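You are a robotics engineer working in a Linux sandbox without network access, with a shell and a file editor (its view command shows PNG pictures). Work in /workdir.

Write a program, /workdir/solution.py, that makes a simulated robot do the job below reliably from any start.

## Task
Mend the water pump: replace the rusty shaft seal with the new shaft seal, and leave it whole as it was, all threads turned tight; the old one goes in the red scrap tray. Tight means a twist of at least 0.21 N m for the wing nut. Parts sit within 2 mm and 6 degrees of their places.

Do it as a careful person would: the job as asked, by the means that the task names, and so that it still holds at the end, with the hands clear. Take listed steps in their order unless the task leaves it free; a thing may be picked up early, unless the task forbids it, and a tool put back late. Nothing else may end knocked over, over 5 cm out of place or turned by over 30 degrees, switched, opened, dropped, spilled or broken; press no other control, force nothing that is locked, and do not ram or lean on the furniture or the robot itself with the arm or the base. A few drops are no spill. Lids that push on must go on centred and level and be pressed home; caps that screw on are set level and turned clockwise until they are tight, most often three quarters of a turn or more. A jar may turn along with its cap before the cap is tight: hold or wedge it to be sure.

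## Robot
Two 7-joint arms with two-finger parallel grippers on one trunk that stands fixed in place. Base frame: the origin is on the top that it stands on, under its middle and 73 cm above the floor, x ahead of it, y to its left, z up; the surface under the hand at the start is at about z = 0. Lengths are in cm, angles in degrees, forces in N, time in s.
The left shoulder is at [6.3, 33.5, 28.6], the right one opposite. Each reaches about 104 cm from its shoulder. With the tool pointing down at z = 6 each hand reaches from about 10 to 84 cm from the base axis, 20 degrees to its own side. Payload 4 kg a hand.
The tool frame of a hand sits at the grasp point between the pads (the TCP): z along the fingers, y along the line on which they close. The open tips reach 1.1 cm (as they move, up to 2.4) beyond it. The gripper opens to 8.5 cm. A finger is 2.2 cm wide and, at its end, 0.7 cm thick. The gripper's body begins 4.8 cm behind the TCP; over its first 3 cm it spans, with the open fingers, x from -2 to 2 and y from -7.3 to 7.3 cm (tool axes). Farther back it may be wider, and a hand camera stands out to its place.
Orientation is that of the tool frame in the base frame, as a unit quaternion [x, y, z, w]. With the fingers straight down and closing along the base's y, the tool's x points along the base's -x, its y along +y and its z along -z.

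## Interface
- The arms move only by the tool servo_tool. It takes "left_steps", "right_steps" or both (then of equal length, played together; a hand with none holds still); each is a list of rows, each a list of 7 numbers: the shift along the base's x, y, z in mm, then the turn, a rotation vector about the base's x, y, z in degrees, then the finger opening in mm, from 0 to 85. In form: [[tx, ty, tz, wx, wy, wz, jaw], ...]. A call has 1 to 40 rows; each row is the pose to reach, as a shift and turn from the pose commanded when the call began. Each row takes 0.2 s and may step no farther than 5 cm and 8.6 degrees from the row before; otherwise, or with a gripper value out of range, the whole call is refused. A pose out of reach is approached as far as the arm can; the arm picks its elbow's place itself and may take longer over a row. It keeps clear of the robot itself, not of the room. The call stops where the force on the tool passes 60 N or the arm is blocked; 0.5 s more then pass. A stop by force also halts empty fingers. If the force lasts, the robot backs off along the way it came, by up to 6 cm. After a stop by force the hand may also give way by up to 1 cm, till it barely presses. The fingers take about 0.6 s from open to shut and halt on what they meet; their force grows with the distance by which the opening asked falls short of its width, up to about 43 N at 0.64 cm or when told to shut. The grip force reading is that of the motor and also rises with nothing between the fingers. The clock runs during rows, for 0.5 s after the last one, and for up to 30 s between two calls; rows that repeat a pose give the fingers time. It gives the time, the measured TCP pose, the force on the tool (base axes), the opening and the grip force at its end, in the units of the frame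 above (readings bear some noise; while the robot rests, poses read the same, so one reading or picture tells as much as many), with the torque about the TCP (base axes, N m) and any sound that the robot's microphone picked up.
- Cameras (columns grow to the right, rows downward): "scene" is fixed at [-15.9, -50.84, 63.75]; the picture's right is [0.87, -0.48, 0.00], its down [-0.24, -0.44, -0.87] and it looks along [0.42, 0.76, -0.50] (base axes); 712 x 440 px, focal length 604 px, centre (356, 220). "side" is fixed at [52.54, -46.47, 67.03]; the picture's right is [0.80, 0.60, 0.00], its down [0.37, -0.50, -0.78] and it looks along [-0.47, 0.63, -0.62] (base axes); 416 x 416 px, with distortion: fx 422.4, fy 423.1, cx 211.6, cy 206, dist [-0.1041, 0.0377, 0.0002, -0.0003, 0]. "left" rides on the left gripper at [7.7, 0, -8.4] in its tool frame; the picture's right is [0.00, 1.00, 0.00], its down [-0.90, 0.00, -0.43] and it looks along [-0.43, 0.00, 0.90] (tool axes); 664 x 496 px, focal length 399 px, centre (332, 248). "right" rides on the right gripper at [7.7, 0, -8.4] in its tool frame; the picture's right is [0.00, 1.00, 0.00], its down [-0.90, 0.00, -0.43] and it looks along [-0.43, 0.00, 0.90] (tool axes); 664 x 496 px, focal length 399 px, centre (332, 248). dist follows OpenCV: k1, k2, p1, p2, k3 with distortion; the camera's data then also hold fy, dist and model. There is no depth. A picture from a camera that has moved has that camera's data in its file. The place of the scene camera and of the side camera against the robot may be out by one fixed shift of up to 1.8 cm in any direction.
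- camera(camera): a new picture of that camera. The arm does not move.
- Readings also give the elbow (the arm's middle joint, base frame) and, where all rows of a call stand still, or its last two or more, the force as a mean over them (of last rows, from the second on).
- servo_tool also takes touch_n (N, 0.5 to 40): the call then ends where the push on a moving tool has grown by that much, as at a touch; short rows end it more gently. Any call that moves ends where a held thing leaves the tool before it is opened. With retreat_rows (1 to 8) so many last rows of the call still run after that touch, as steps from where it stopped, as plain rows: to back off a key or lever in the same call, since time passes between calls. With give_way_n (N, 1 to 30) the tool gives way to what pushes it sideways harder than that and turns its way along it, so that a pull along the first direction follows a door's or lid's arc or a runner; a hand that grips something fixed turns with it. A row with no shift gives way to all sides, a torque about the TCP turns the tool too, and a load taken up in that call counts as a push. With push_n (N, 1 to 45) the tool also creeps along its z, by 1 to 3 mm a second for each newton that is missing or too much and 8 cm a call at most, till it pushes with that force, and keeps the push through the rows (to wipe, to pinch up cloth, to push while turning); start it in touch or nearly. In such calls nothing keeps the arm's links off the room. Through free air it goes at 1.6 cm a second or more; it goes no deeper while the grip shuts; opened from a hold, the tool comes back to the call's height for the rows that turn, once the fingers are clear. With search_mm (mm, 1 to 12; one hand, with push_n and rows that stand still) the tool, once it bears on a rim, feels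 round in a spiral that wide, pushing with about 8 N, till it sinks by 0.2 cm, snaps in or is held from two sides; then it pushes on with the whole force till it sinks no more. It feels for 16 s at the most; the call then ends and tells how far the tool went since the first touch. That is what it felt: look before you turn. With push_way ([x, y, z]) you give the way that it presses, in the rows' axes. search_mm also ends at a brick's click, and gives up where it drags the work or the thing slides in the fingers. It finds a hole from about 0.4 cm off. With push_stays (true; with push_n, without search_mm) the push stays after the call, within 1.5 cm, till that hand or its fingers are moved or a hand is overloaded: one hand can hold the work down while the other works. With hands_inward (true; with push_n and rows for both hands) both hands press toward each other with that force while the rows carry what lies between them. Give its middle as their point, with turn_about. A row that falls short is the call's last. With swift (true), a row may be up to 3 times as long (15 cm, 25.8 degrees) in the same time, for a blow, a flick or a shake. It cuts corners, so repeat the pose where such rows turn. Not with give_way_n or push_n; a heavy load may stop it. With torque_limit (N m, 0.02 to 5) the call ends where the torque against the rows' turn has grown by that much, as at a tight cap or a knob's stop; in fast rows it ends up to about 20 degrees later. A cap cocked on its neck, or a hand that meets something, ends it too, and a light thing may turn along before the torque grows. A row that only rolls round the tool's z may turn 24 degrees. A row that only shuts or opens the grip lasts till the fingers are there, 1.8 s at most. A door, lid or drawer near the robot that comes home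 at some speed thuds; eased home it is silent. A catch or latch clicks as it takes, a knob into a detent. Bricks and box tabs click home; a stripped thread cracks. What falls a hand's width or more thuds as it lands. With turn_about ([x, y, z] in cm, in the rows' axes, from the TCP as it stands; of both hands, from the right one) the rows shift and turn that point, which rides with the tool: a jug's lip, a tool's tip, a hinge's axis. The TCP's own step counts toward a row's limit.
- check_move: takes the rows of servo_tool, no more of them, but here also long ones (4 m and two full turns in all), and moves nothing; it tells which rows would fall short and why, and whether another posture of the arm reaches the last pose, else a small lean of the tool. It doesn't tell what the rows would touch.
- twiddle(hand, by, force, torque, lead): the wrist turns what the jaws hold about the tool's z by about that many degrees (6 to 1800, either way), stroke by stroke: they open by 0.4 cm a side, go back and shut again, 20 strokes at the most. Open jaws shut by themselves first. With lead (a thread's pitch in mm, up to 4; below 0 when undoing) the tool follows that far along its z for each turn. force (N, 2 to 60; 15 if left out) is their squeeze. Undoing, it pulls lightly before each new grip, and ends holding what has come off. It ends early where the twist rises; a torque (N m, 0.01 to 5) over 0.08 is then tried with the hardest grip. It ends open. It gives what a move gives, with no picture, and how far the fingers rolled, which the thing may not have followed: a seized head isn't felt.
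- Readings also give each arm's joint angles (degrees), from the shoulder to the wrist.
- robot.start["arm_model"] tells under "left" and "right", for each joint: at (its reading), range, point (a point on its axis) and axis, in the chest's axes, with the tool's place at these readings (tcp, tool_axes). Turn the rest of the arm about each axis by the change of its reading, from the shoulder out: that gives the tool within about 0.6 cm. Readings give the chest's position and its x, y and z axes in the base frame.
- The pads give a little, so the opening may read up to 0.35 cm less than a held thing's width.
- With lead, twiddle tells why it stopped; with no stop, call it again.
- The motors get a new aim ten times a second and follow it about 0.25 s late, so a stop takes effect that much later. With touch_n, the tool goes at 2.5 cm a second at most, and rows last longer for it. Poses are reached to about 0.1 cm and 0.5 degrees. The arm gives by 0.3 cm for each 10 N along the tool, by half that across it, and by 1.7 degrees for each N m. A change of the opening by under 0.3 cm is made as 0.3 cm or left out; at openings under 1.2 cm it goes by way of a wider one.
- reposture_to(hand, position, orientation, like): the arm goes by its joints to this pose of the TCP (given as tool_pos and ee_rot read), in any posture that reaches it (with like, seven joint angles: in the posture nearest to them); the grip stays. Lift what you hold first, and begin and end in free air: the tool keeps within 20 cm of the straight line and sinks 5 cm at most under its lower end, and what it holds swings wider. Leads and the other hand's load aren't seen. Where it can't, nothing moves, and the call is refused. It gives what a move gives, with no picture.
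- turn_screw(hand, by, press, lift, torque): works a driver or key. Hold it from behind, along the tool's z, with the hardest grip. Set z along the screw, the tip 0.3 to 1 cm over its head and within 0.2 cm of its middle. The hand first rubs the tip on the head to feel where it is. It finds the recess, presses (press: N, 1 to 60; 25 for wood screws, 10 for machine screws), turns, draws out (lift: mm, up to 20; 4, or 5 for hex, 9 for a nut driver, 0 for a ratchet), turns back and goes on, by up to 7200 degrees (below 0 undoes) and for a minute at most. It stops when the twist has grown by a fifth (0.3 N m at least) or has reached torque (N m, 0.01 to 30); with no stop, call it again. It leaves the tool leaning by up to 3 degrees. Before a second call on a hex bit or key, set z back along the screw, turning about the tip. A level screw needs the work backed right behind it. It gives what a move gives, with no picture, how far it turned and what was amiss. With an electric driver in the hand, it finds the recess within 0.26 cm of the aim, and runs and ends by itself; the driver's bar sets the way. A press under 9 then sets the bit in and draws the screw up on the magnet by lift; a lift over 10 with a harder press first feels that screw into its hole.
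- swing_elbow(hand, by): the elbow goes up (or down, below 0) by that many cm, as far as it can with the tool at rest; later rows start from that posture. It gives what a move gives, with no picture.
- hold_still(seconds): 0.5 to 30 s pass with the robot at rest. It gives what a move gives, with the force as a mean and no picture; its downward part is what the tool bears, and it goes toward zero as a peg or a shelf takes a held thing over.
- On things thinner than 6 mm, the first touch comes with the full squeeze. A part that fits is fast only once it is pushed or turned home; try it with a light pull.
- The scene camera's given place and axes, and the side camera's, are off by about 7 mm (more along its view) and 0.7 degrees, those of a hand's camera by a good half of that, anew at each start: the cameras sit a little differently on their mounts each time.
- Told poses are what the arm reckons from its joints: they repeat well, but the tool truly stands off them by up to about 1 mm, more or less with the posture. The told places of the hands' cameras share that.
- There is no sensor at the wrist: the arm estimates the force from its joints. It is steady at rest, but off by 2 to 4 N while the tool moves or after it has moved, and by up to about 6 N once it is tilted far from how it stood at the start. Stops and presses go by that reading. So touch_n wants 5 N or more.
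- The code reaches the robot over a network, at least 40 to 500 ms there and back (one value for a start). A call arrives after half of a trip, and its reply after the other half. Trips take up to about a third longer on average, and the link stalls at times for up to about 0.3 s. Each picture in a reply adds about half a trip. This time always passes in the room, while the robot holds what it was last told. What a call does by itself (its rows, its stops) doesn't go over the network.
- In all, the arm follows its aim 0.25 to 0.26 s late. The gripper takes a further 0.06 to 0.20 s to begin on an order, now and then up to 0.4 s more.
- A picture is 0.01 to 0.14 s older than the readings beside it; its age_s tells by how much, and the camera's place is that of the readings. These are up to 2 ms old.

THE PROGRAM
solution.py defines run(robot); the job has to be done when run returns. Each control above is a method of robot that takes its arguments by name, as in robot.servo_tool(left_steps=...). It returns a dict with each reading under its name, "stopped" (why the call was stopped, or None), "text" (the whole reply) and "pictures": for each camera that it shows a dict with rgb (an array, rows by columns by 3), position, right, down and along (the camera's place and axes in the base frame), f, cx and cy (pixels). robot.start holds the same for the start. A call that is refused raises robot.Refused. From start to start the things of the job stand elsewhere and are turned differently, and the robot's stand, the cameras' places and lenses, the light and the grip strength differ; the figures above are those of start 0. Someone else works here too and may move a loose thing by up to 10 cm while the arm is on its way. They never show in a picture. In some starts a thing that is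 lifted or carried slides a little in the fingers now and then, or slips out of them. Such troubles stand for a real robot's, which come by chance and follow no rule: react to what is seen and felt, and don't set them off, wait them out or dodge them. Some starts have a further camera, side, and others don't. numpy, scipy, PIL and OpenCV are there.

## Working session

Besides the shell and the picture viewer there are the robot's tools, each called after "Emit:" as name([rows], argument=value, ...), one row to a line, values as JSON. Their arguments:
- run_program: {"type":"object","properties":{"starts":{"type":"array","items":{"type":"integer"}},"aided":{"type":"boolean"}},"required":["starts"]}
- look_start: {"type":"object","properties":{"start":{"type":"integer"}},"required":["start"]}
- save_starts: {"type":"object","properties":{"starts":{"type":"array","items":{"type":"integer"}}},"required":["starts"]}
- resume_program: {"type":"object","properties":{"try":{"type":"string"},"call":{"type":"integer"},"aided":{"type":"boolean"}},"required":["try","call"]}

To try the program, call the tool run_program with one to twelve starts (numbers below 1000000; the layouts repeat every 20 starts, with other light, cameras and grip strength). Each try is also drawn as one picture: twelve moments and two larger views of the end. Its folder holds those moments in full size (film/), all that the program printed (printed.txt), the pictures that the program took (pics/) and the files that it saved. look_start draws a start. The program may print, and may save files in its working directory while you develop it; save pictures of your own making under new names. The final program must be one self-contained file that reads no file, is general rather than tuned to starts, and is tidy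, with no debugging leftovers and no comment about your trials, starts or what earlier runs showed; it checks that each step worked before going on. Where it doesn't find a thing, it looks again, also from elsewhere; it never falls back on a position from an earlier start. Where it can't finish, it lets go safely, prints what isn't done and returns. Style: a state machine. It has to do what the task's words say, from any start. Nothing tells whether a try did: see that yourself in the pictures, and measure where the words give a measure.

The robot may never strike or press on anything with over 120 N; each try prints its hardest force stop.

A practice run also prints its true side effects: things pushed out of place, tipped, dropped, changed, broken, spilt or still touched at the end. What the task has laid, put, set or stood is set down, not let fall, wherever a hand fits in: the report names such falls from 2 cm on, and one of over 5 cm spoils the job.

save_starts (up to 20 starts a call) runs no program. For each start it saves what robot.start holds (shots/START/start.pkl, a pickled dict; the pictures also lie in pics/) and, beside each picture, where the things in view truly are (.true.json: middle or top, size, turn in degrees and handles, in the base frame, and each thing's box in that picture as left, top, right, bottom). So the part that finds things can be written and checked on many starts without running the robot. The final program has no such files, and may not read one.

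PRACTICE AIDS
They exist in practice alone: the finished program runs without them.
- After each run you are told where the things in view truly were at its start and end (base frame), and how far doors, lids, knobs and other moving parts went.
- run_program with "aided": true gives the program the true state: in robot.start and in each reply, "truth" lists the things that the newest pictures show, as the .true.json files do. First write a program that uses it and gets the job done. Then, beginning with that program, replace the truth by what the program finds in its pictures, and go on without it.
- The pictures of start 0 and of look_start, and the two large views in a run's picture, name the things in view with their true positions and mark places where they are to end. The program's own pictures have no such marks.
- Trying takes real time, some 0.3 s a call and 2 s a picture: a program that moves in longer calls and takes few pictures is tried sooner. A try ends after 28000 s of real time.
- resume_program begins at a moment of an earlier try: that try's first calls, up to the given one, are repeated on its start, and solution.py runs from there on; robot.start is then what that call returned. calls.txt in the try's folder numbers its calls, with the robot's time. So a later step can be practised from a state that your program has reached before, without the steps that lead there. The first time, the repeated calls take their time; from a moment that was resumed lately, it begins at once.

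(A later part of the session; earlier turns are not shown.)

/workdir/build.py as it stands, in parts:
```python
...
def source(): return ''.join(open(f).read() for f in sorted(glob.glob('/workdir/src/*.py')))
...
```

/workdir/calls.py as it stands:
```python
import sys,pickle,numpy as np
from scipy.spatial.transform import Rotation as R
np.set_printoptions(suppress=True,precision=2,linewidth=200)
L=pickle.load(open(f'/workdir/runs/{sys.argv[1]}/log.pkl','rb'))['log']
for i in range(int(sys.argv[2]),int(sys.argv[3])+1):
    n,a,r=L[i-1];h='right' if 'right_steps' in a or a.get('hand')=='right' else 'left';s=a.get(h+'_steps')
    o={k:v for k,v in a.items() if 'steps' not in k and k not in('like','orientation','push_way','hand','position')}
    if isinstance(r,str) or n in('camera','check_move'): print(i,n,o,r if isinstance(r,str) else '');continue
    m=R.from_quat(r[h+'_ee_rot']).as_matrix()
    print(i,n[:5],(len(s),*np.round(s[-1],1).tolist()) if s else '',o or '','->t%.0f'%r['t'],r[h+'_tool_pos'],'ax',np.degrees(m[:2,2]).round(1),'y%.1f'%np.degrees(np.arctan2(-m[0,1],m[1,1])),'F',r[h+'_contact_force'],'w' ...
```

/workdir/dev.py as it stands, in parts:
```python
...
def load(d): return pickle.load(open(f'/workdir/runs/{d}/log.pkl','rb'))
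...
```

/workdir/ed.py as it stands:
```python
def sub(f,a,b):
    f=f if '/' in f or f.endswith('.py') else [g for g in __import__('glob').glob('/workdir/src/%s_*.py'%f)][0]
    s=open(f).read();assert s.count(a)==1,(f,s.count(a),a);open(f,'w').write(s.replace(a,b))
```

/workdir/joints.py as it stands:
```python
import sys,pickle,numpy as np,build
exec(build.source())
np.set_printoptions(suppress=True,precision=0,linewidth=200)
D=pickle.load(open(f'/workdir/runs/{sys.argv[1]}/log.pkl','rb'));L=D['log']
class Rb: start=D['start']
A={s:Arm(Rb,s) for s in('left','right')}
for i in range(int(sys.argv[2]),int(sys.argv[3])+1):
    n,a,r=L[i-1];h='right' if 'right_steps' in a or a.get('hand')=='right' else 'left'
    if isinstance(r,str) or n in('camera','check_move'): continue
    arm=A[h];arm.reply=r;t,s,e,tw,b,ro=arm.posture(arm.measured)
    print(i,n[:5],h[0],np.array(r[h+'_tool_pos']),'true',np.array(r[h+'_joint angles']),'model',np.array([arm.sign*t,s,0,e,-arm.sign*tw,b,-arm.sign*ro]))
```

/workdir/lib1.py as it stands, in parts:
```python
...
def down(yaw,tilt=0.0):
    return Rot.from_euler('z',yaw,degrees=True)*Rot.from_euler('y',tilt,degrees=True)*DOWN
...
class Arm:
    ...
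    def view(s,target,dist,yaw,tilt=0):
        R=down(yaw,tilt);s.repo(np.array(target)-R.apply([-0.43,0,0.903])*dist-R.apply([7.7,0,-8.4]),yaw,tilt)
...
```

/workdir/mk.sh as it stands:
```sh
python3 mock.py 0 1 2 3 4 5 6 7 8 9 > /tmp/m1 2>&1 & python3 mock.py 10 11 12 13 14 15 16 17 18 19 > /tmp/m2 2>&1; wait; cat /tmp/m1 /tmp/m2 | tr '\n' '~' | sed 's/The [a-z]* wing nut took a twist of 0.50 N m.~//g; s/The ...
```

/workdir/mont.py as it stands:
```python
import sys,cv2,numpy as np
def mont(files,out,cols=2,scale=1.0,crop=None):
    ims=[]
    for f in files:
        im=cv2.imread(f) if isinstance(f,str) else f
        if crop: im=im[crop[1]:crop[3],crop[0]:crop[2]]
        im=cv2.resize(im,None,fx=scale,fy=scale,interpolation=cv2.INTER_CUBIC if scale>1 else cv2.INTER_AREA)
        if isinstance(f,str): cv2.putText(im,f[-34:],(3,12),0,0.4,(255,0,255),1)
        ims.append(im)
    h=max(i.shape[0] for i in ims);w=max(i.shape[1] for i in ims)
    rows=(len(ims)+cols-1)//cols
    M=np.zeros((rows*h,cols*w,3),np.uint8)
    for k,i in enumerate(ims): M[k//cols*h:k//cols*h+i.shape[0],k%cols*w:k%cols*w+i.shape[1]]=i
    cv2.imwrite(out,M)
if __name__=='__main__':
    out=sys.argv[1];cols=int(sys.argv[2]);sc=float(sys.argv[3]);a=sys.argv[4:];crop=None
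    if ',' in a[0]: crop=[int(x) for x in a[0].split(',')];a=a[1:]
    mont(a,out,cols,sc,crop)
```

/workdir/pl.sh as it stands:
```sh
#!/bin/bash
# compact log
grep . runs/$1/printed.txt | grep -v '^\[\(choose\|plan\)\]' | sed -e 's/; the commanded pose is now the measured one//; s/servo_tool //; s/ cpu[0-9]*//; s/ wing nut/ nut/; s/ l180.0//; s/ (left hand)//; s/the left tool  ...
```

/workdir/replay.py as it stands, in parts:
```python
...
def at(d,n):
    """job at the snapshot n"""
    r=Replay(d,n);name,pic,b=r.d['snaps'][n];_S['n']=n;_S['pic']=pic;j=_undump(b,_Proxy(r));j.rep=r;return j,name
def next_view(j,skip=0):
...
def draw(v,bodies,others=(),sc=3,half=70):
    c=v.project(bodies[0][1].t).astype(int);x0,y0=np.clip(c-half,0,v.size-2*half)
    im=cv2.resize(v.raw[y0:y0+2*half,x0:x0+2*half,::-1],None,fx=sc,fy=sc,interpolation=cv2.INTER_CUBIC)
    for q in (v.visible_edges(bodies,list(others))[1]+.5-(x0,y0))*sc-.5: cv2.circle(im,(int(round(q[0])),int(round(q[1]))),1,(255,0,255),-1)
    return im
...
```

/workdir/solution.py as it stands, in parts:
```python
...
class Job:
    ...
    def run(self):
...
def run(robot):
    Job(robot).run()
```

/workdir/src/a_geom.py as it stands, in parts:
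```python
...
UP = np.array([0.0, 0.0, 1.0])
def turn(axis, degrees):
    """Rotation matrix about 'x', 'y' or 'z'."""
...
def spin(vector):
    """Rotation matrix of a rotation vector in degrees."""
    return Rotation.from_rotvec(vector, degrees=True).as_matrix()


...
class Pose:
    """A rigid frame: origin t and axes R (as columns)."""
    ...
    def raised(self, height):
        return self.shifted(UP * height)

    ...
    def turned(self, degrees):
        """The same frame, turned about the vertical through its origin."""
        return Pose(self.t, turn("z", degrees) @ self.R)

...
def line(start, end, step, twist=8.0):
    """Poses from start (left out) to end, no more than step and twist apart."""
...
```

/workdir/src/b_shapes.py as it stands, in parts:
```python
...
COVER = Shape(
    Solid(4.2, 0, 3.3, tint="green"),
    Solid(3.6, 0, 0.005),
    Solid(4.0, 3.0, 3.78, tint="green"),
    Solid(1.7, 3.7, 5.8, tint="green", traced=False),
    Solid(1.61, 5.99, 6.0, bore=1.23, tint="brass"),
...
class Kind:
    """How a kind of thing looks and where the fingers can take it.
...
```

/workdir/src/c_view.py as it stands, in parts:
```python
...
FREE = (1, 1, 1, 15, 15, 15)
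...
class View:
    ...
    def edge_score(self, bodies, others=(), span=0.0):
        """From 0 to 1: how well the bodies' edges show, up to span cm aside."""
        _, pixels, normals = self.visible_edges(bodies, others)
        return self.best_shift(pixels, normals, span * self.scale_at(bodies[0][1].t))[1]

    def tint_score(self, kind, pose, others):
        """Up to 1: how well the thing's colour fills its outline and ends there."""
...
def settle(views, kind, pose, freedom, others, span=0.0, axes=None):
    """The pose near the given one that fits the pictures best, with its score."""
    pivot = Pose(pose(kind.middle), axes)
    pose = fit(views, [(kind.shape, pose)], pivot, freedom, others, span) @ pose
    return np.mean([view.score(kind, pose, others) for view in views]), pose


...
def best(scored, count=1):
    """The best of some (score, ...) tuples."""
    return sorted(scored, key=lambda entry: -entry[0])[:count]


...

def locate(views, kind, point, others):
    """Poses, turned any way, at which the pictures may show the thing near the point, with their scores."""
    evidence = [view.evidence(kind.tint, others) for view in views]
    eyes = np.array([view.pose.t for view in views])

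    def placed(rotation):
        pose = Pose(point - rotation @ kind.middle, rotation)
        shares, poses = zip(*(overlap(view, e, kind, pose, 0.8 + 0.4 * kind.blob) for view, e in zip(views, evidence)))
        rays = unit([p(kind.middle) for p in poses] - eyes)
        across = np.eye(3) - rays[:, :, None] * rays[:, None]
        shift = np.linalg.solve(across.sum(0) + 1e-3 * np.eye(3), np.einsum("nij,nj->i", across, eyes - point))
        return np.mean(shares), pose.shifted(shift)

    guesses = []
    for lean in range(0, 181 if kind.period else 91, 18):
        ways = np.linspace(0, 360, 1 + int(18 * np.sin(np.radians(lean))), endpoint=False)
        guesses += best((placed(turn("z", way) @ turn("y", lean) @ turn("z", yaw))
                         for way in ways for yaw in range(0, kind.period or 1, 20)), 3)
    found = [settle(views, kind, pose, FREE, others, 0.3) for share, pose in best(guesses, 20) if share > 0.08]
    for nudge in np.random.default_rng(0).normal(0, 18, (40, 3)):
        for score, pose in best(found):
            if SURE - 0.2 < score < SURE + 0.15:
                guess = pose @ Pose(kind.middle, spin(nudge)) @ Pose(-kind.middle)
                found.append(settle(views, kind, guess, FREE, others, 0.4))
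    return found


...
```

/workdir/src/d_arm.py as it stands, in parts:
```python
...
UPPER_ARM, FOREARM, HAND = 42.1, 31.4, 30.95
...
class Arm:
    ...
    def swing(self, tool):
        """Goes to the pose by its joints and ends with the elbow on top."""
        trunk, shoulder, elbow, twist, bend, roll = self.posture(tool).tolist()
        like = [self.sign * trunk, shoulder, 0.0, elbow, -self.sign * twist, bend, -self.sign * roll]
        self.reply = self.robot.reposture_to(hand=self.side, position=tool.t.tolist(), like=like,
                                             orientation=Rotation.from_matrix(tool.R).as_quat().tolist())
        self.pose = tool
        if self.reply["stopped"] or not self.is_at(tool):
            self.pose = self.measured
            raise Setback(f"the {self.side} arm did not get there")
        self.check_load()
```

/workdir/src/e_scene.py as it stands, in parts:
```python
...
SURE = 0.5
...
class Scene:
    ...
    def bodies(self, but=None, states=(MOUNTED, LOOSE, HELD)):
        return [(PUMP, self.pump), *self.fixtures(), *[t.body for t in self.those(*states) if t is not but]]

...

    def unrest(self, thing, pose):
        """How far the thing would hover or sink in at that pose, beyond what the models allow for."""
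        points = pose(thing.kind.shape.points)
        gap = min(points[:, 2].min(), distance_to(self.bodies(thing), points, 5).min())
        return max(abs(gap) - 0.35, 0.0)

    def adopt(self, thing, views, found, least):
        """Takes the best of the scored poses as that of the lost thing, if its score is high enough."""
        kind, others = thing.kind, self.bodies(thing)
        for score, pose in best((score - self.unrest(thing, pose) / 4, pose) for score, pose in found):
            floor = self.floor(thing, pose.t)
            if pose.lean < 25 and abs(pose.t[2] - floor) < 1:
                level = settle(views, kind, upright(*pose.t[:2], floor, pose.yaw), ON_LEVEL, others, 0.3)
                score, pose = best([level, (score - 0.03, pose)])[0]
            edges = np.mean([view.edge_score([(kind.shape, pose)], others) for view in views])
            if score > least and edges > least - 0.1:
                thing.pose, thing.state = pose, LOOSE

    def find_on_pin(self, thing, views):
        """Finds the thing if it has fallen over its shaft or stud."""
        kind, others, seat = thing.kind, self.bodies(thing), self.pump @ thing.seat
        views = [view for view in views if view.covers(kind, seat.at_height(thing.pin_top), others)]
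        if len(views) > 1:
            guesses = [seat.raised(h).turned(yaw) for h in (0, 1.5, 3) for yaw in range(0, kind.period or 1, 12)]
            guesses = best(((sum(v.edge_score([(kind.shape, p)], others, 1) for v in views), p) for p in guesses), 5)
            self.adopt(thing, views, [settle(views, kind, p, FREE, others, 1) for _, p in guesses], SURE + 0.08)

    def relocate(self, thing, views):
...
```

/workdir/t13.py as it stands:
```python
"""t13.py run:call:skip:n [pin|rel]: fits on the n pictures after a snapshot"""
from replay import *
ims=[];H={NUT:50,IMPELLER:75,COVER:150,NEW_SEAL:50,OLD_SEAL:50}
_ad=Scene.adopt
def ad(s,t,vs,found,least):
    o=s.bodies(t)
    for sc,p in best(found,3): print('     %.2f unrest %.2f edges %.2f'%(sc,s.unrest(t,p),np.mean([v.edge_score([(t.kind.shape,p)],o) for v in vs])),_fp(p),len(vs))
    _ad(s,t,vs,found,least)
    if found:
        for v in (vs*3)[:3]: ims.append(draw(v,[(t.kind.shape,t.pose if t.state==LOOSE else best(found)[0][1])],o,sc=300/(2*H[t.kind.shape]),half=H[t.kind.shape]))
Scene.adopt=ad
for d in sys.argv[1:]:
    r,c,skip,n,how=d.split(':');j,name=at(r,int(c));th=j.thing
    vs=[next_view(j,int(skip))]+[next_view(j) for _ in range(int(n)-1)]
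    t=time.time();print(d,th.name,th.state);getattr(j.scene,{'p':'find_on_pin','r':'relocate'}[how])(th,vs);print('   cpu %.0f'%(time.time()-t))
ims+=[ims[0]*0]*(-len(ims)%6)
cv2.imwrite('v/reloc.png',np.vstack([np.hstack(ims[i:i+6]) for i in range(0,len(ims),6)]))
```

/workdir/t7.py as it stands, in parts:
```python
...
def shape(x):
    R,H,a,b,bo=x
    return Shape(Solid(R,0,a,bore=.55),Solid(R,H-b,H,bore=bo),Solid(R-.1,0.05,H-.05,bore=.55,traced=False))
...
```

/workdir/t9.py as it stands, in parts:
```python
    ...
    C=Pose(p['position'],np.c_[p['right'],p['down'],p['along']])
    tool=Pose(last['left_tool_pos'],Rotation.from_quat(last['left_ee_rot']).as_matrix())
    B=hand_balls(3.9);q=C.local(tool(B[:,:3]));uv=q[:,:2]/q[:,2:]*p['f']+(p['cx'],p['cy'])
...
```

View /workdir/v/reloc.png

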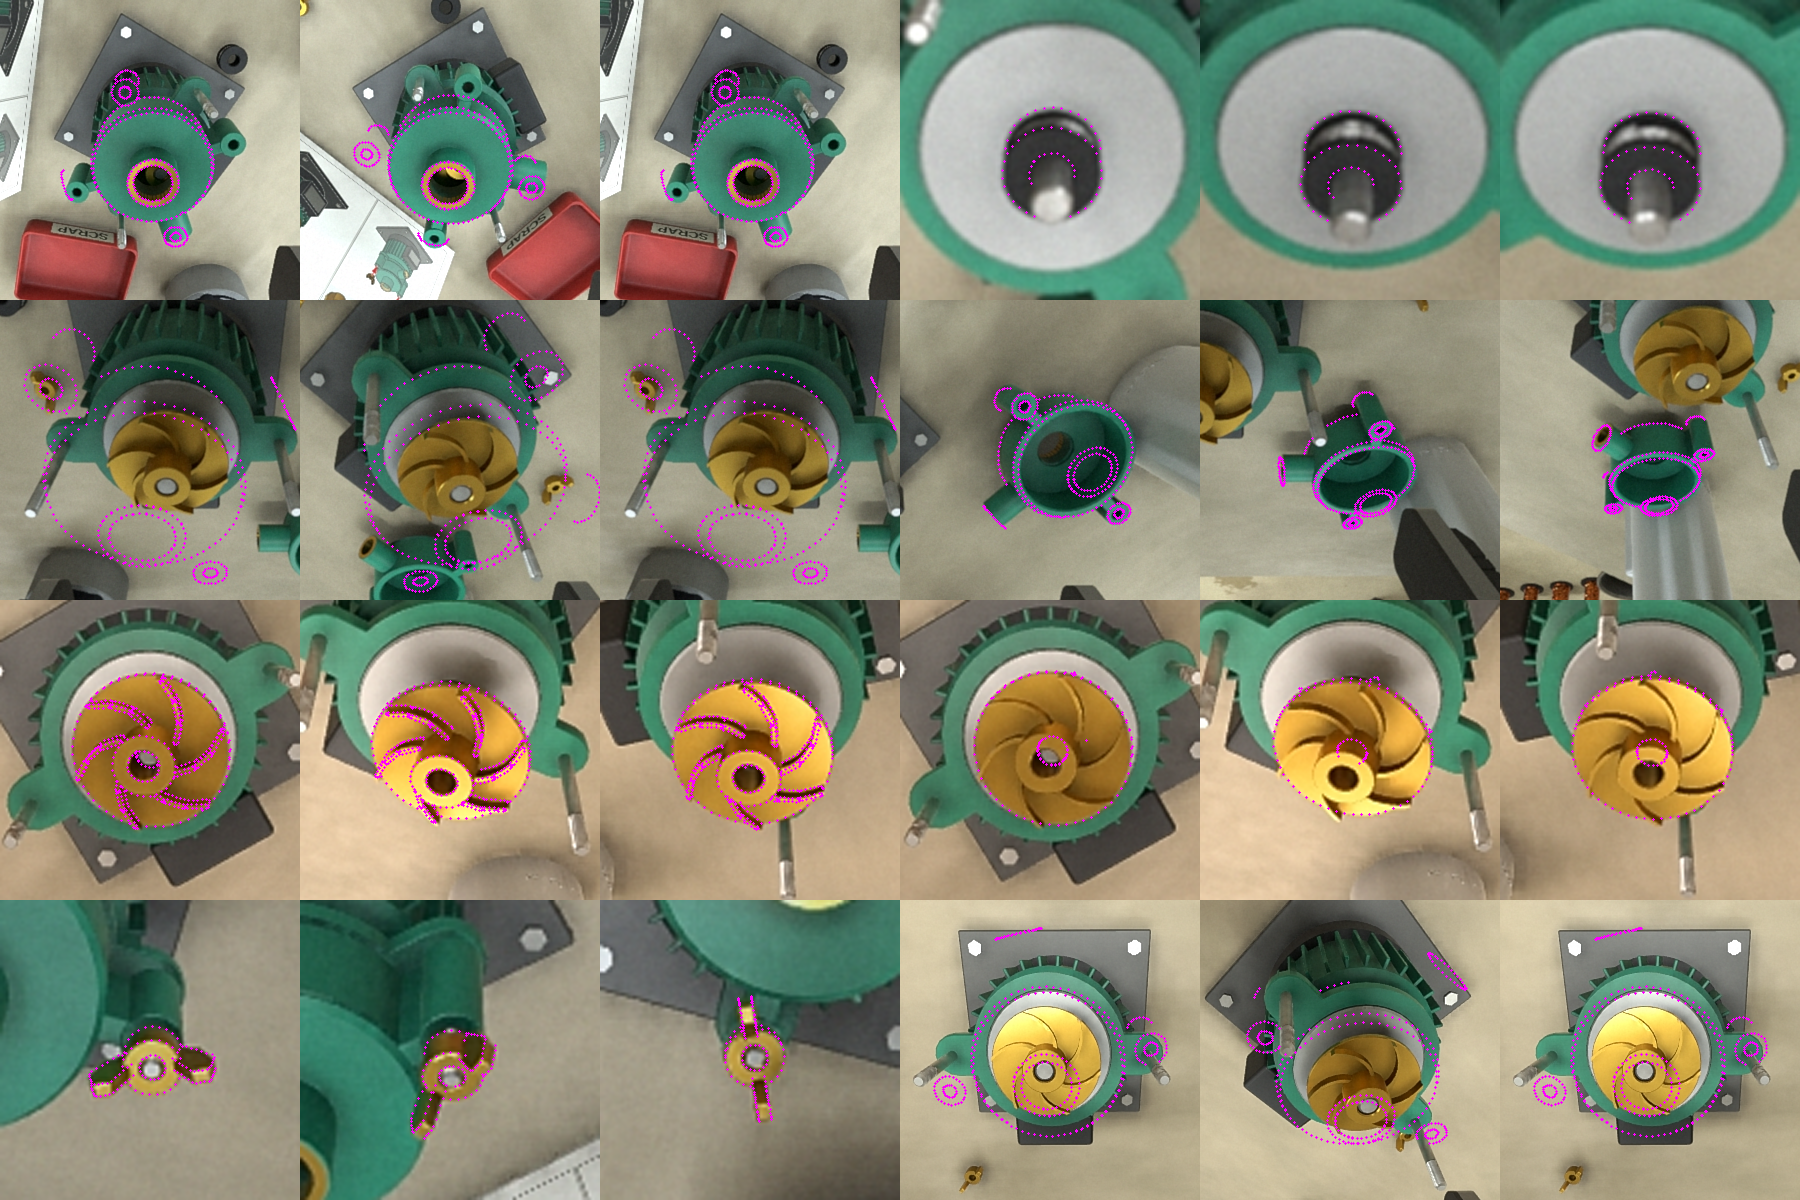

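```bash
cd /workdir && python3 - <<'E'
from ed import sub
sub('c','''    found = [settle(views, kind, pose, FREE, others, 0.3) for share, pose in best(guesses, 20) if share > 0.08]
    for nudge in np.random.default_rng(0).normal(0, 18, (40, 3)):
        for score, pose in best(found):
            if SURE - 0.2 < score < SURE + 0.15:
                guess = pose @ Pose(kind.middle, spin(nudge)) @ Pose(-kind.middle)
                found.append(settle(views, kind, guess, FREE, others, 0.4))
    return found
''','''    return refine(views, kind, [pose for share, pose in best(guesses, 20) if share > 0.08], others, 0.3)
''')
sub('c','''def locate(views, kind, point, others):''','''def likeliest(views, kind, guesses, others, span):
    """The three guesses whose edges show best, up to span cm aside."""
    scored = ((sum(view.edge_score([(kind.shape, pose)], others, span) for view in views), pose)
              for pose in guesses)
    return [pose for _, pose in best(scored, 3)]


def refine(views, kind, guesses, others, span):
    """Fits the guesses, then poses like the best fit: turned about its axis, upside down, or nudged."""
    found = [settle(views, kind, pose, FREE, others, span) for pose in guesses]

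    def rivals(rotations, enough):
        return [pose @ Pose(kind.middle, rotation) @ Pose(-kind.middle)
                for score, pose in best(found) if SURE - 0.2 < score < enough for rotation in rotations]

    for flip, span in ((0, 0.1), (180, 0.3 * kind.blob)):
        turns = [turn("z", yaw) @ turn("x", flip) for yaw in range(0, kind.period or 1, 10)]
        found += [settle(views, kind, pose, FREE, others, span)
                  for pose in likeliest(views, kind, rivals(turns, 1), others, span)]
    for nudge in np.random.default_rng(0).normal(0, 18, (int(40 / kind.blob), 3)):
        found += [settle(views, kind, pose, FREE, others, 0.4) for pose in rivals([spin(nudge)], SURE + 0.15)]
    return found


def locate(views, kind, point, others):''')
sub('e','''            guesses = [seat.raised(h).turned(yaw) for h in (0, 1.5, 3) for yaw in range(0, kind.period or 1, 12)]
            guesses = best(((sum(v.edge_score([(kind.shape, p)], others, 1) for v in views), p) for p in guesses), 5)
            self.adopt(thing, views, [settle(views, kind, p, FREE, others, 1) for _, p in guesses], SURE + 0.08)
''','''            guesses = [seat.raised(h).turned(kind.period * k / 12) for h in (0, 1.5, 3) for k in range(12)]
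            found = refine(views, kind, likeliest(views, kind, guesses, others, 1), others, 1)
            self.adopt(thing, views, found, SURE + 0.08)
''')
sub('e','''best((score - self.unrest(thing, pose) / 4, pose) for score, pose in found):''','''best((score - self.oddness(thing, pose), pose) for score, pose in found):''')
sub('e','''    def unrest(self, thing, pose):
        """How far the thing would hover or sink in at that pose, beyond what the models allow for."""
''','''    def oddness(self, thing, pose):
        """What to take off the score of a pose in which the thing would hover, sink in or be upside down."""
''')
sub('e','''        return max(abs(gap) - 0.35, 0.0)''','''        return max(abs(gap) - 0.35, 0.0) / 4 + 0.04 * (pose.lean > 150)''')
sub('t13.py','s.unrest','s.oddness')
E
python3 t13.py 024_start46:145:0:2:p 024_start45:158:0:3:r  024_start52:283:0:3:r 024_start56:158:0:3:r
```

```text
024_start46:145:0:2:p cover fallen
     0.83 unrest 0.00 edges 0.84 (19.54 -17.06 10.71 y-40.3 l5.0) 2
     0.72 unrest 0.00 edges 0.79 (19.53 -17.05 10.72 y139.8 l5.2) 2
     0.59 unrest 0.00 edges 0.61 (19.55 -17.04 10.73 y-119.9 l5.0) 2
   pic19 relocate cover loose (19.54 -17.06 10.71 y-40.3 l5.0) s0.83 err [-0.01 -0.01 -0.01] ty-40 tl5
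   cpu 17
024_start45:158:0:3:r cover fallen
     0.62 unrest 0.05 edges 0.36 (10.73 -24.69 2.32 y-90.0 l2.5) 3
     0.61 unrest 0.07 edges 0.33 (10.77 -24.76 2.36 y-88.7 l3.4) 3
     0.54 unrest 0.05 edges 0.27 (10.74 -24.70 2.35 y-85.1 l2.7) 3
   pic24 relocate cover fallen
     0.25 unrest 0.58 edges 0.15 (13.44 -22.97 10.57 y124.1 l144.6) 3
     0.25 unrest 0.43 edges 0.12 (13.26 -22.56 10.52 y147.4 l144.7) 3
     0.24 unrest 0.05 edges 0.09 (12.02 -22.23 7.72 y-80.7 l106.8) 3
   pic24 relocate cover fallen
     0.28 unrest 0.63 edges 0.22 (9.54 -25.08 3.51 y22.0 l115.4) 3
     0.24 unrest 0.44 edges 0.09 (8.12 -26.23 0.01 y-102.7 l16.9) 3
     0.21 unrest 0.61 edges 0.07 (10.43 -25.63 2.57 y-7.2 l71.9) 3
   pic24 relocate cover fallen
   cpu 115
024_start52:283:0:3:r impeller fallen
     0.74 unrest 0.04 edges 0.54 (24.01 -16.98 13.75 y-83.6 l169.8) 3
     0.74 unrest 0.04 edges 0.55 (24.01 -16.98 13.75 y-83.4 l169.9) 3
     0.74 unrest 0.04 edges 0.53 (24.01 -16.98 13.75 y-91.6 l169.8) 3
   pic48 relocate impeller loose (24.02 -17.03 13.47 y59.6 l11.2) s0.73 err [-0.01 -0.04  0.  ] ty1 tl11
   cpu 36
024_start56:158:0:3:r cover fallen
     0.84 unrest 0.00 edges 0.87 (9.13 -15.95 0.01 y-20.2 l0.1) 3
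     0.84 unrest 0.00 edges 0.87 (9.13 -15.95 0.01 y-20.2 l0.1) 3
     0.77 unrest 0.00 edges 0.83 (9.12 -15.95 0.01 y159.8 l0.2) 3
   pic24 relocate cover loose (9.14 -15.95 0.01 y-20.2 l0.1) s0.83 err [ 0.01 -0.03  0.01] ty-20 tl0
   cpu 55
```

```bash
cd /workdir && cat > t14.py <<'E'
from replay import *
j,name=at('024_start45',158);th=j.thing;k=th.kind;o=j.scene.bodies(th)
vs=[next_view(j) for _ in range(3)]
for yaw in (-90,90):
    p=Pose((10.72,-24.75,6.0),turn('z',yaw)@turn('x',180))
    sc,q=settle(vs,k,p,FREE,o,.3);print(sc,_fp(q),[(v.edge_score([(k.shape,q)],o),v.tint_score(k,q,o)) for v in vs])
    if yaw<0: cv2.imwrite('v/a.png',np.hstack([draw(v,[(k.shape,q)],o,sc=2.5,half=100) for v in vs]))
import cProfile,pstats
cProfile.run('for i in range(5): settle(vs,k,p,FREE,o,.3)','/tmp/prof');pstats.Stats('/tmp/prof').sort_stats('tottime').print_stats(8)
E
python3 t14.py | cut -c1-220
```

```text
0.8583186389195084 (10.67 -24.71 5.84 y89.9 l179.6) [(0.808143973347805, np.float64(0.8996831432192649)), (0.7937567118865211, np.float64(0.934010152284264)), (0.8180384976165911, np.float64(0.8962793551626039))]
0.7630288645367765 (10.68 -24.70 5.85 y-90.1 l179.5) [(0.7805487500880799, np.float64(0.7038028169014084)), (0.7616106111296909, np.float64(0.786973401185667)), (0.7444227021009069, np.float64(0.8008149058149059))]
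Thu Dec 24 08:19:45 2026    /tmp/prof

         106093 function calls in 3.567 seconds

   Ordered by: internal time
   List reduced from 146 to 8 due to restriction <8>

   ncalls  tottime  percall  cumtime  percall filename:lineno(function)
     6260    0.914    0.000    0.914    0.000 {method 'reduce' of 'numpy.ufunc' objects}
     7135    0.797    0.000    0.801    0.000 <string>:75(local)
      105    0.761    0.007    2.939    0.028 <string>:180(distance_to)
     2875    0.487    0.000    0.780    0.000 <string>:144(distance)
      105    0.096    0.001    3.045    0.029 <string>:516(in_sight)
       15    0.046    0.003    0.062    0.004 <string>:404(tinted)
     2835    0.045    0.000    0.104    0.000 <string>:385(project)
     6910    0.044    0.000    0.046    0.000 <string>:66(__call__)
```

View /workdir/v/a.png

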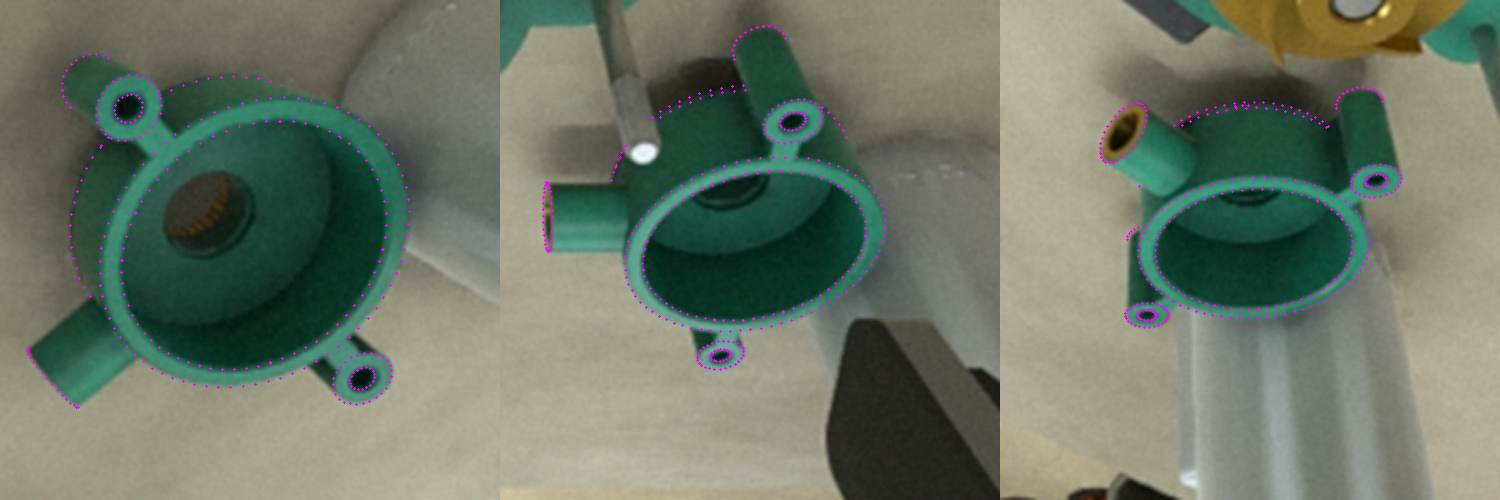

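```bash
cd /workdir && python3 - <<'E'
from ed import sub
sub('b','Kind(COVER, "green", middle=3.0, blob=4.2, period=360, step=22.5, sway=42','Kind(COVER, "green", middle=2.0, blob=4.2, period=360, step=22.5, sway=45')
sub('a','''        close = ((p > shape.low - limit) & (p < shape.high + limit)).all(-1)
        if close.any():''','''        within = (p > shape.low - limit) & (p < shape.high + limit)
        close = within[..., 0] & within[..., 1] & within[..., 2]
        if close.any():''')
E
python3 t13.py 024_start45:158:0:3:r 024_start56:158:0:3:r; bash mk.sh
```

```text
024_start45:158:0:3:r cover fallen
     0.68 unrest 0.04 edges 0.57 (10.63 -24.70 5.83 y84.9 l179.0) 3
     0.58 unrest 0.04 edges 0.38 (10.47 -24.48 5.90 y97.7 l168.6) 3
     0.52 unrest 0.33 edges 0.44 (10.22 -24.59 5.53 y-14.4 l173.4) 3
   pic24 relocate cover loose (10.63 -24.70 5.83 y84.9 l179.0) s0.68 err [ 0.09  0.   -0.17] ty90 tl180
   cpu 40
024_start56:158:0:3:r cover fallen
     0.84 unrest 0.00 edges 0.87 (9.13 -15.95 0.01 y-20.2 l0.1) 3
     0.84 unrest 0.00 edges 0.87 (9.13 -15.95 0.01 y-20.2 l0.1) 3
     0.77 unrest 0.00 edges 0.83 (9.12 -15.95 0.01 y159.8 l0.2) 3
   pic24 relocate cover loose (9.14 -15.95 0.01 y-20.2 l0.1) s0.84 err [ 0.01 -0.03  0.01] ty-20 tl0
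   cpu 34
0 [24. -7.] [28.1  5.7] [([ 14., 209.]), ([ 20., 215.])] OK    rus>t(l 24,16 y110 t5) new>p(l 24,-7 y92 t0)  t876 cpu8
1 [24. -7.] [31.9  9.5] [([ 14., 209.]), ([ 20., 215.])] OK    rus>t(l 14,12 y90 t5) new>p(l 24,-7 y92 t0)  t871 cpu6
2 [ 29. -12.] [12.9 -2.7] [([ 17., 212.]), ([ 22., 217.])] OK    rus>t(l 33,19 y-43 t0) new>p(l 29,-12 y58 t0)  t860 cpu4
3 [29. -2.] [ 23.5 -17.7] [([ 22., 217.]), ([ 30., 225.])] OK    rus>t(l 24,18 y118 t5) new>p(l 29,-2 y120 t0)  t861 cpu6
4 [24. -7.] [30.5  4. ] [([ 14., 209.]), ([ 20., 215.])] OK    rus>t(l 15,10 y90 t5) new>p(l 24,-7 y-125 t0)  t876 cpu6
5 [ 24. -12.] [29.1 -1.1] [([ 12., 207.]), ([ 17., 212.])] OK    rus>t(l 18,17 y110 t10) new>p(l 24,-12 y-118 t0)  t880 cpu10
6 [ 19. -17.] [ 14.9 -25.6] [([  5., 200.]), ([  9., 204.])] OK    rus>t(l 17,3 y75 t0) new>b(l 40,10 y-117 t0) new>p(l 19,-17 y-117 t0)  t943 cpu22
7 [ 19. -17.] [  4.  -16.1] [([  5., 200.]), ([  9., 204.])] OK    rus>t(l 13,11 y98 t5) new>p(l 19,-17 y68 t0)  t868 cpu7
8 [24. -7.] [27.   6.3] [([ 14., 209.]), ([ 20., 215.])] OK    rus>t(l 11,14 y110 t10) new>p(l 24,-7 y100 t0)  t870 cpu10
9 [ 29. -12.] [16.  10.6] [([ 17., 212.]), ([ 22., 217.])] OK    rus>t(l 34,9 y118 t0) new>p(l 29,-12 y122 t5)  t860 cpu7
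10 [29. -7.] [33.6  7.5] [([ 19., 214.]), ([ 26., 221.])] OK    rus>t(l 14,10 y162 t5) new>p(l 29,-7 y-130 t0)  t861 cpu7
11 [ 29. -12.] [ 27.2 -27. ] [([ 17., 212.]), ([ 22., 217.])] OK    rus>t(l 17,12 y170 t5) new>p(l 29,-12 y120 t0)  t876 cpu6
12 [ 24. -17.] [ 33.1 -28.4] [([ 10., 205.]), ([ 14., 209.])] OK    rus>t(l 24,4 y118 t0) new>p(l 24,-17 y112 t0)  t873 cpu4
13 [ 24. -12.] [ 25.2 -25.6] [([ 12., 207.]), ([ 17., 212.])] OK    rus>t(l 21,7 y98 t0) new>p(l 24,-12 y60 t0)  t868 cpu4
14 [24. -7.] [31.7  8. ] [([ 14., 209.]), ([ 20., 215.])] OK    rus>t(l 35,22 y-42 t0) new>p(l 24,-7 y-122 t0)  t857 cpu4
15 [ 29. -17.] [ 29.5 -29.5] [([ 15., 210.]), ([ 20., 215.])] OK    rus>t(l 23,9 y118 t0) new>p(l 29,-17 y60 t0)  t885 cpu4
16 [ 29. -12.] [37.9 -6.4] [([ 17., 212.]), ([ 22., 217.])] OK    rus>t(l 30,10 y118 t0) new>p(l 29,-12 y128 t0)  t857 cpu4
17 [ 29. -12.] [ 14.3 -14.8] [([ 17., 212.]), ([ 22., 217.])] OK    rus>t(l 30,12 y118 t0) new>p(l 29,-12 y60 t0)  t881 cpu7
18 [ 29. -17.] [18.2 -6.4] [([ 15., 210.]), ([ 20., 215.])] OK    rus>t(l 30,12 y-78 t0) new>p(l 29,-17 y-90 t0)  t851 cpu7
19 [ 19. -12.] [  6.  -16.3] [([  7., 202.]), ([ 10., 205.])] OK    rus>t(l 30,12 y-57 t0) new>p(l 19,-12 y-115 t0)  t880 cpu7
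```

```bash
cd /workdir && python3 - <<'E'
from ed import sub
sub('c','for flip, span in ((0, 0.1), (180, 0.3 * kind.blob)):','for flip, span in ((0, 0.1), (180, 0.3 * kind.blob), (0, 0.1)):')
E
bash pl.sh 024_start49 200 | sed -n '/DROP rusty/,/DROP new/p' | head -24; python3 calls.py 024_start49 296 303 | cut -c1-200;  python3 joints.py 024_start49 312 326
```

```text
DROP rusty seal (31.72 -5.96 21.93 y73.6)
   >> #278 heard: thud
carry: the left hand has lost what it held
[recover] #279 t728 left rusty seal tray (32.37 -3.88 21.69 y75.4) w0.00
[search] #283 t731 left rusty seal bench (32.44 -3.90 26.74 y75.4) w1.29
   pic51 relocate rusty seal loose (32.40 -5.92 0.61 y177.2 l0.0) s0.87 err [-0.   -0.02 -0.24] ty40 tl0
[approach] #293 t746 left rusty seal tray (39.80 0.41 16.16 y-150.0 l165.0) w8.51
[take] #297 t761 left rusty seal tray (39.81 -1.63 16.50 y-150.0 l165.0) w3.92
   feel short 1.57 at z 4.99 [-1.6, 0.8, -1.1]
take: the fingers did not get the rusty seal
[recover] #303 t775 left rusty seal tray (32.75 -5.67 4.99 y39.2 l165.0) w3.95
[search] #305 t776 left rusty seal bench (32.97 -5.96 9.93 y39.0 l164.6) w3.92
   pic56 relocate rusty seal loose (32.44 -5.92 0.61 y-178.1 l0.0) s0.81 err [ 0.04 -0.02 -0.24] ty40 tl0
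[approach] #317 t799 left rusty seal tray (35.44 -9.07 18.86 y135.0) w8.48
   >> #320 stops so far: 1, the hardest at 64 N | stopped in row 18: the force on the tool passed its limit at 64 N (the readings are from after the stop)
approach: the left arm was stopped
[recover] #320 t826 left rusty seal tray (32.60 -5.59 11.58 y-127.5 l152.9) w4.45
   >> #321 stops so far: 1, the hardest at 64 N
[approach] #322 t827 left rusty seal tray (32.75 -5.62 16.73 y-126.7 l153.0) w3.89
   >> #323 stops so far: 1, the hardest at 64 N
   >> #324 stops so far: 1, the hardest at 64 N
   >> #325 stops so far: 1, the hardest at 64 N
   >> #326 stops so far: 1, the hardest at 64 N
   >> #327 stops so far: 1, the hardest at 64 N
296 repos   ->t761 [39.85, -1.64, 16.51] ax [-12.8  -7.6] y-149.8 F [-2.0, 1.4, -1.4] w 3.92 g 0.1 
297 camera {'camera': 'left'} 
298 servo (12, -34.3, -22.2, 20.1, -19.3, -12.4, -82.4, 38.7)  ->t764 [36.43, -3.84, 18.52] ax [-12.1  -8.3] y124.2 F [-1.8, 1.9, -1.4] w 3.92 g 0.0 
299 servo (11, -36.3, -18.2, 19.2, -18.4, -13.6, -82.4, 38.7)  ->t767 [32.77, -5.67, 20.45] ax [-11.6  -9.3] y39.1 F [-1.0, 1.2, -2.6] w 3.92 g 0.0 
300 repos   ->t770 [32.77, -5.66, 20.4] ax [-11.6  -9.3] y38.9 F [-1.6, 1.2, -2.5] w 3.92 g 0.0 
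301 servo (4, 0.0, -0.0, -120.0, -0.0, -0.0, 0.0, 38.7)  ->t771 [32.74, -5.71, 8.4] ax [-11.8  -9.2] y39.0 F [-2.2, 1.0, -1.1] w 3.92 g 0.0 
302 servo (1, 0.0, 0.0, -15.0, 0.0, -0.0, 0.0, 38.7)  ->t772 [32.75, -5.63, 6.86] ax [-11.6  -9.3] y39.0 F [-1.9, 0.5, -0.6] w 3.92 g 0.0 
303 servo (11, 0.0, 0.0, -35.0, 0.0, 0.0, 0.0, 38.7) {'touch_n': 10} ->t775 [32.93, -5.91, 4.99] ax [-11.2 -10.3] y39.1 F [-1.6, 0.8, -1.1] w 3.95 g 0.2 stopped in row 10 (left hand): the force
313 servo l [32. -7. 20.] true [66. 28. 15. 91. -8. 63. 81.] model [57. 28.  0. 90.  0. 62. 74.]
314 servo l [35. -9. 22.] true [ 76.  34.  36.  81. -21.  71.   7.] model [ 55.  32.   0.  80.   0.  68. -11.]
315 repos l [35. -9. 22.] true [ 55.  32.  -0.  80.   0.  69. -10.] model [ 55.  32.   0.  80.   0.  69. -10.]
316 servo l [35. -9. 19.] true [ 55.  34.  -1.  82.   0.  64. -10.] model [ 55.  34.   0.  82.   0.  64. -10.]
318 servo l [35. -9. 19.] true [ 55.  34.  -0.  83.   0.  64. -10.] model [ 55.  34.   0.  83.   0.  64. -10.]
319 servo l [32. 11. 43.] true [ 46.   4.   6.  79.  -0.  97. -55.] model [ 41.   4.   0.  79.  -0.  97. -56.]
320 servo l [33. -6. 12.] true [ 41.  35.   4. 104. -40.  50. -61.] model [ 38.  36.   0. 104. -38.  48. -64.]
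321 servo l [33. -6. 17.] true [ 42.  30.   6. 101. -37.  56. -67.] model [ 38.  30.   0. 101. -34.  54. -70.]
323 servo l [33. -6. 17.] true [ 42.  30.   6. 101. -37.  56. -67.] model [ 38.  30.   0. 101. -34.  54. -70.]
324 servo l [34. -8. 19.] true [ 48.  31.  -2.  87. -10.  64. -31.] model [ 50.  31.   0.  87. -11.  64. -30.]
325 servo l [33. -7. 21.] true [ 42.  30. -23.  88.  12.  64.  43.] model [57. 28.  0. 88. -0. 63. 53.]
326 servo l [29. -4. 19.] true [ 26.  32. -48.  98.  27.  62. 127.] model [ 59.  24.   0. 100.  -0.  57. 152.]
```

```bash
cd /workdir && cat > t15.py <<'E'
import sys,pickle,numpy as np,build,glob
exec(build.source())
np.set_printoptions(suppress=True,precision=1,linewidth=200)
def fk(q,sg=-1):
    up=Pose((6.2,-33.2*sg,28.6),turn('z',sg*q[0])@turn('y',q[1])@turn('z',-sg*q[2]))
    fo=up@Pose(UP*UPPER_ARM,turn('y',q[3]))
    return fo@Pose(UP*FOREARM,turn('z',-sg*q[4])@turn('y',q[5])@turn('z',-sg*q[6]-180))@Pose(UP*HAND)
R=[]
for d in glob.glob('runs/'+sys.argv[1]):
    L=pickle.load(open(d+'/log.pkl','rb'))['log'];prev=None
    for n,a,r in L:
        if isinstance(r,str) or n=='camera': continue
        if n=='reposture_to' and a['hand']=='left' and prev and np.linalg.norm(np.subtract(prev['left_tool_pos'],r['left_tool_pos']))<1:
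            q0,q1=np.array(prev['left_joint angles']),np.array(r['left_joint angles'])
            m=fk((q0+q1)/2).t-(fk(q0).t+fk(q1).t)/2
            R.append([abs(q0[2]),np.hypot(*m[:2]),m[2],np.linalg.norm(fk(q0).t-prev['left_tool_pos']),r['t']-prev['t']])
        prev=r
R=np.array(R)
for lo,hi in ((0,10),(10,20),(20,30),(30,40),(40,55),(55,80),(80,180)):
    s=R[(R[:,0]>=lo)&(R[:,0]<hi)]
    if len(s): print(lo,hi,len(s),'side',np.percentile(s[:,1],[50,100]),'z',np.percentile(s[:,2],[0,50,100]),'fkerr',s[:,3].max().round(1),'t',np.median(s[:,4]).round(1))
E
python3 t15.py '020_*'
```

```text
0 10 150 side [0.  0.1] z [-0.1 -0.   0. ] fkerr 0.6 t 1.0
10 20 116 side [0.1 0.4] z [-0.3 -0.1 -0. ] fkerr 0.7 t 1.5
20 30 86 side [0.2 0.7] z [-0.6 -0.3 -0. ] fkerr 0.9 t 2.0
30 40 31 side [0.5 1.3] z [-1.1 -0.7 -0.3] fkerr 1.1 t 2.5
40 55 20 side [0.7 2.1] z [-1.7 -1.1 -0.7] fkerr 1.2 t 2.8
55 80 6 side [1.8 2.3] z [-2.7 -2.2 -0.6] fkerr 1.5 t 3.8
```

```bash
cd /workdir && python3 - <<'E'
from ed import sub
sub('f','''    def way(self, arm, goal, load=None):''','''    def paced(self, arm, tools, load):
        """The hand's path through the poses, in steps that get shorter where it is narrow."""
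        path = [p for a, b in zip((arm.pose, *tools), tools) for p in line(a, b, STRIDE, TWIRL)]
        gaps = self.gaps(arm, [arm.pose, *path], arm.width, load=load).min(1)
        paces = np.clip(np.minimum(gaps[:-1], gaps[1:]) / 2, 0.25, 1)
        return [p for a, b, pace in zip((arm.pose, *path), path, paces)
                for p in line(a, b, STRIDE * pace, TWIRL * pace)]

    def way(self, arm, goal, load=None):''')
E
sed -n '/    def way/,/def in_view/p' src/f_plan.py
```

```text
    def way(self, arm, goal, load=None):
        """A free way, straight up, across and straight down to the goal: the poses across, or None."""
        def gap(tools):
            return self.gaps(arm, tools, arm.width, load=load).min()

        def rises(tool):
            least = min(gap([tool]) - 0.1, 0.1)
            shafts = {h: line(tool, tool.raised(h), 2) for h in RISES}
            return [0] + [h for h, shaft in shafts.items() if all(map(arm.reaches, shaft)) and gap(shaft) > least]

        start = arm.pose
        heights = sorted(product(rises(start), rises(goal)),
                         key=lambda h: sum(h) + 3 * max(start.t[2] + h[0], goal.t[2] + h[1]))
        ends = [[arm.drawn_in(trunk, posture[5]) for trunk in (posture[0], arm.sign * 55)]
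                for posture in (arm.posture(start), arm.posture(goal))]
        detours = list(product(*ends))
        choices = [(2.2, ()), (1.2, ()), *product((2.2, 1.2), detours), *product([0.2], [(), *detours])]
        for (margin, detour), (up, down) in product(choices, heights):
            stops = [start.raised(up), *detour, goal.raised(down)]
            if gap(stops) > margin:
                across = stops[:1] + [tool for pair in zip(stops, stops[1:]) for tool in arm.arc(*pair)]
                if gap(across[::2]) > margin:
                    return across
        return None

    def retrace(self, arm, load):
        """Takes the hand out of a corner by the way that it last came."""
        back = arm.arc(arm.pose, arm.trail[-1][-1]) + arm.trail.pop()[::-1] if arm.trail else []
        cornered = not self.way(arm, arm.drawn_in(arm.sign * 55, 0), load)
        if not (cornered and back) or self.gaps(arm, back, arm.width, load=load).min() < 0:
            raise Setback("there is no free way")
        arm.cross(back)

    def travel(self, arm, goal, load=None):
        """Moves the hand to the goal, up and over what is in the way."""
        idle = self.other(arm)
        if np.linalg.norm(idle.pose.t - self.rest_pose(idle).t) > 5:
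            idle.swing(self.rest_pose(idle))
        while not (across := self.way(arm, goal, load)):
            self.retrace(arm, load)
        arm.cross(across)
        arm.trail.append(across)
        if across[-1].t[2] > goal.t[2] + 0.1:
            arm.glide(goal)

    def in_view(self, tool, points, but):
```

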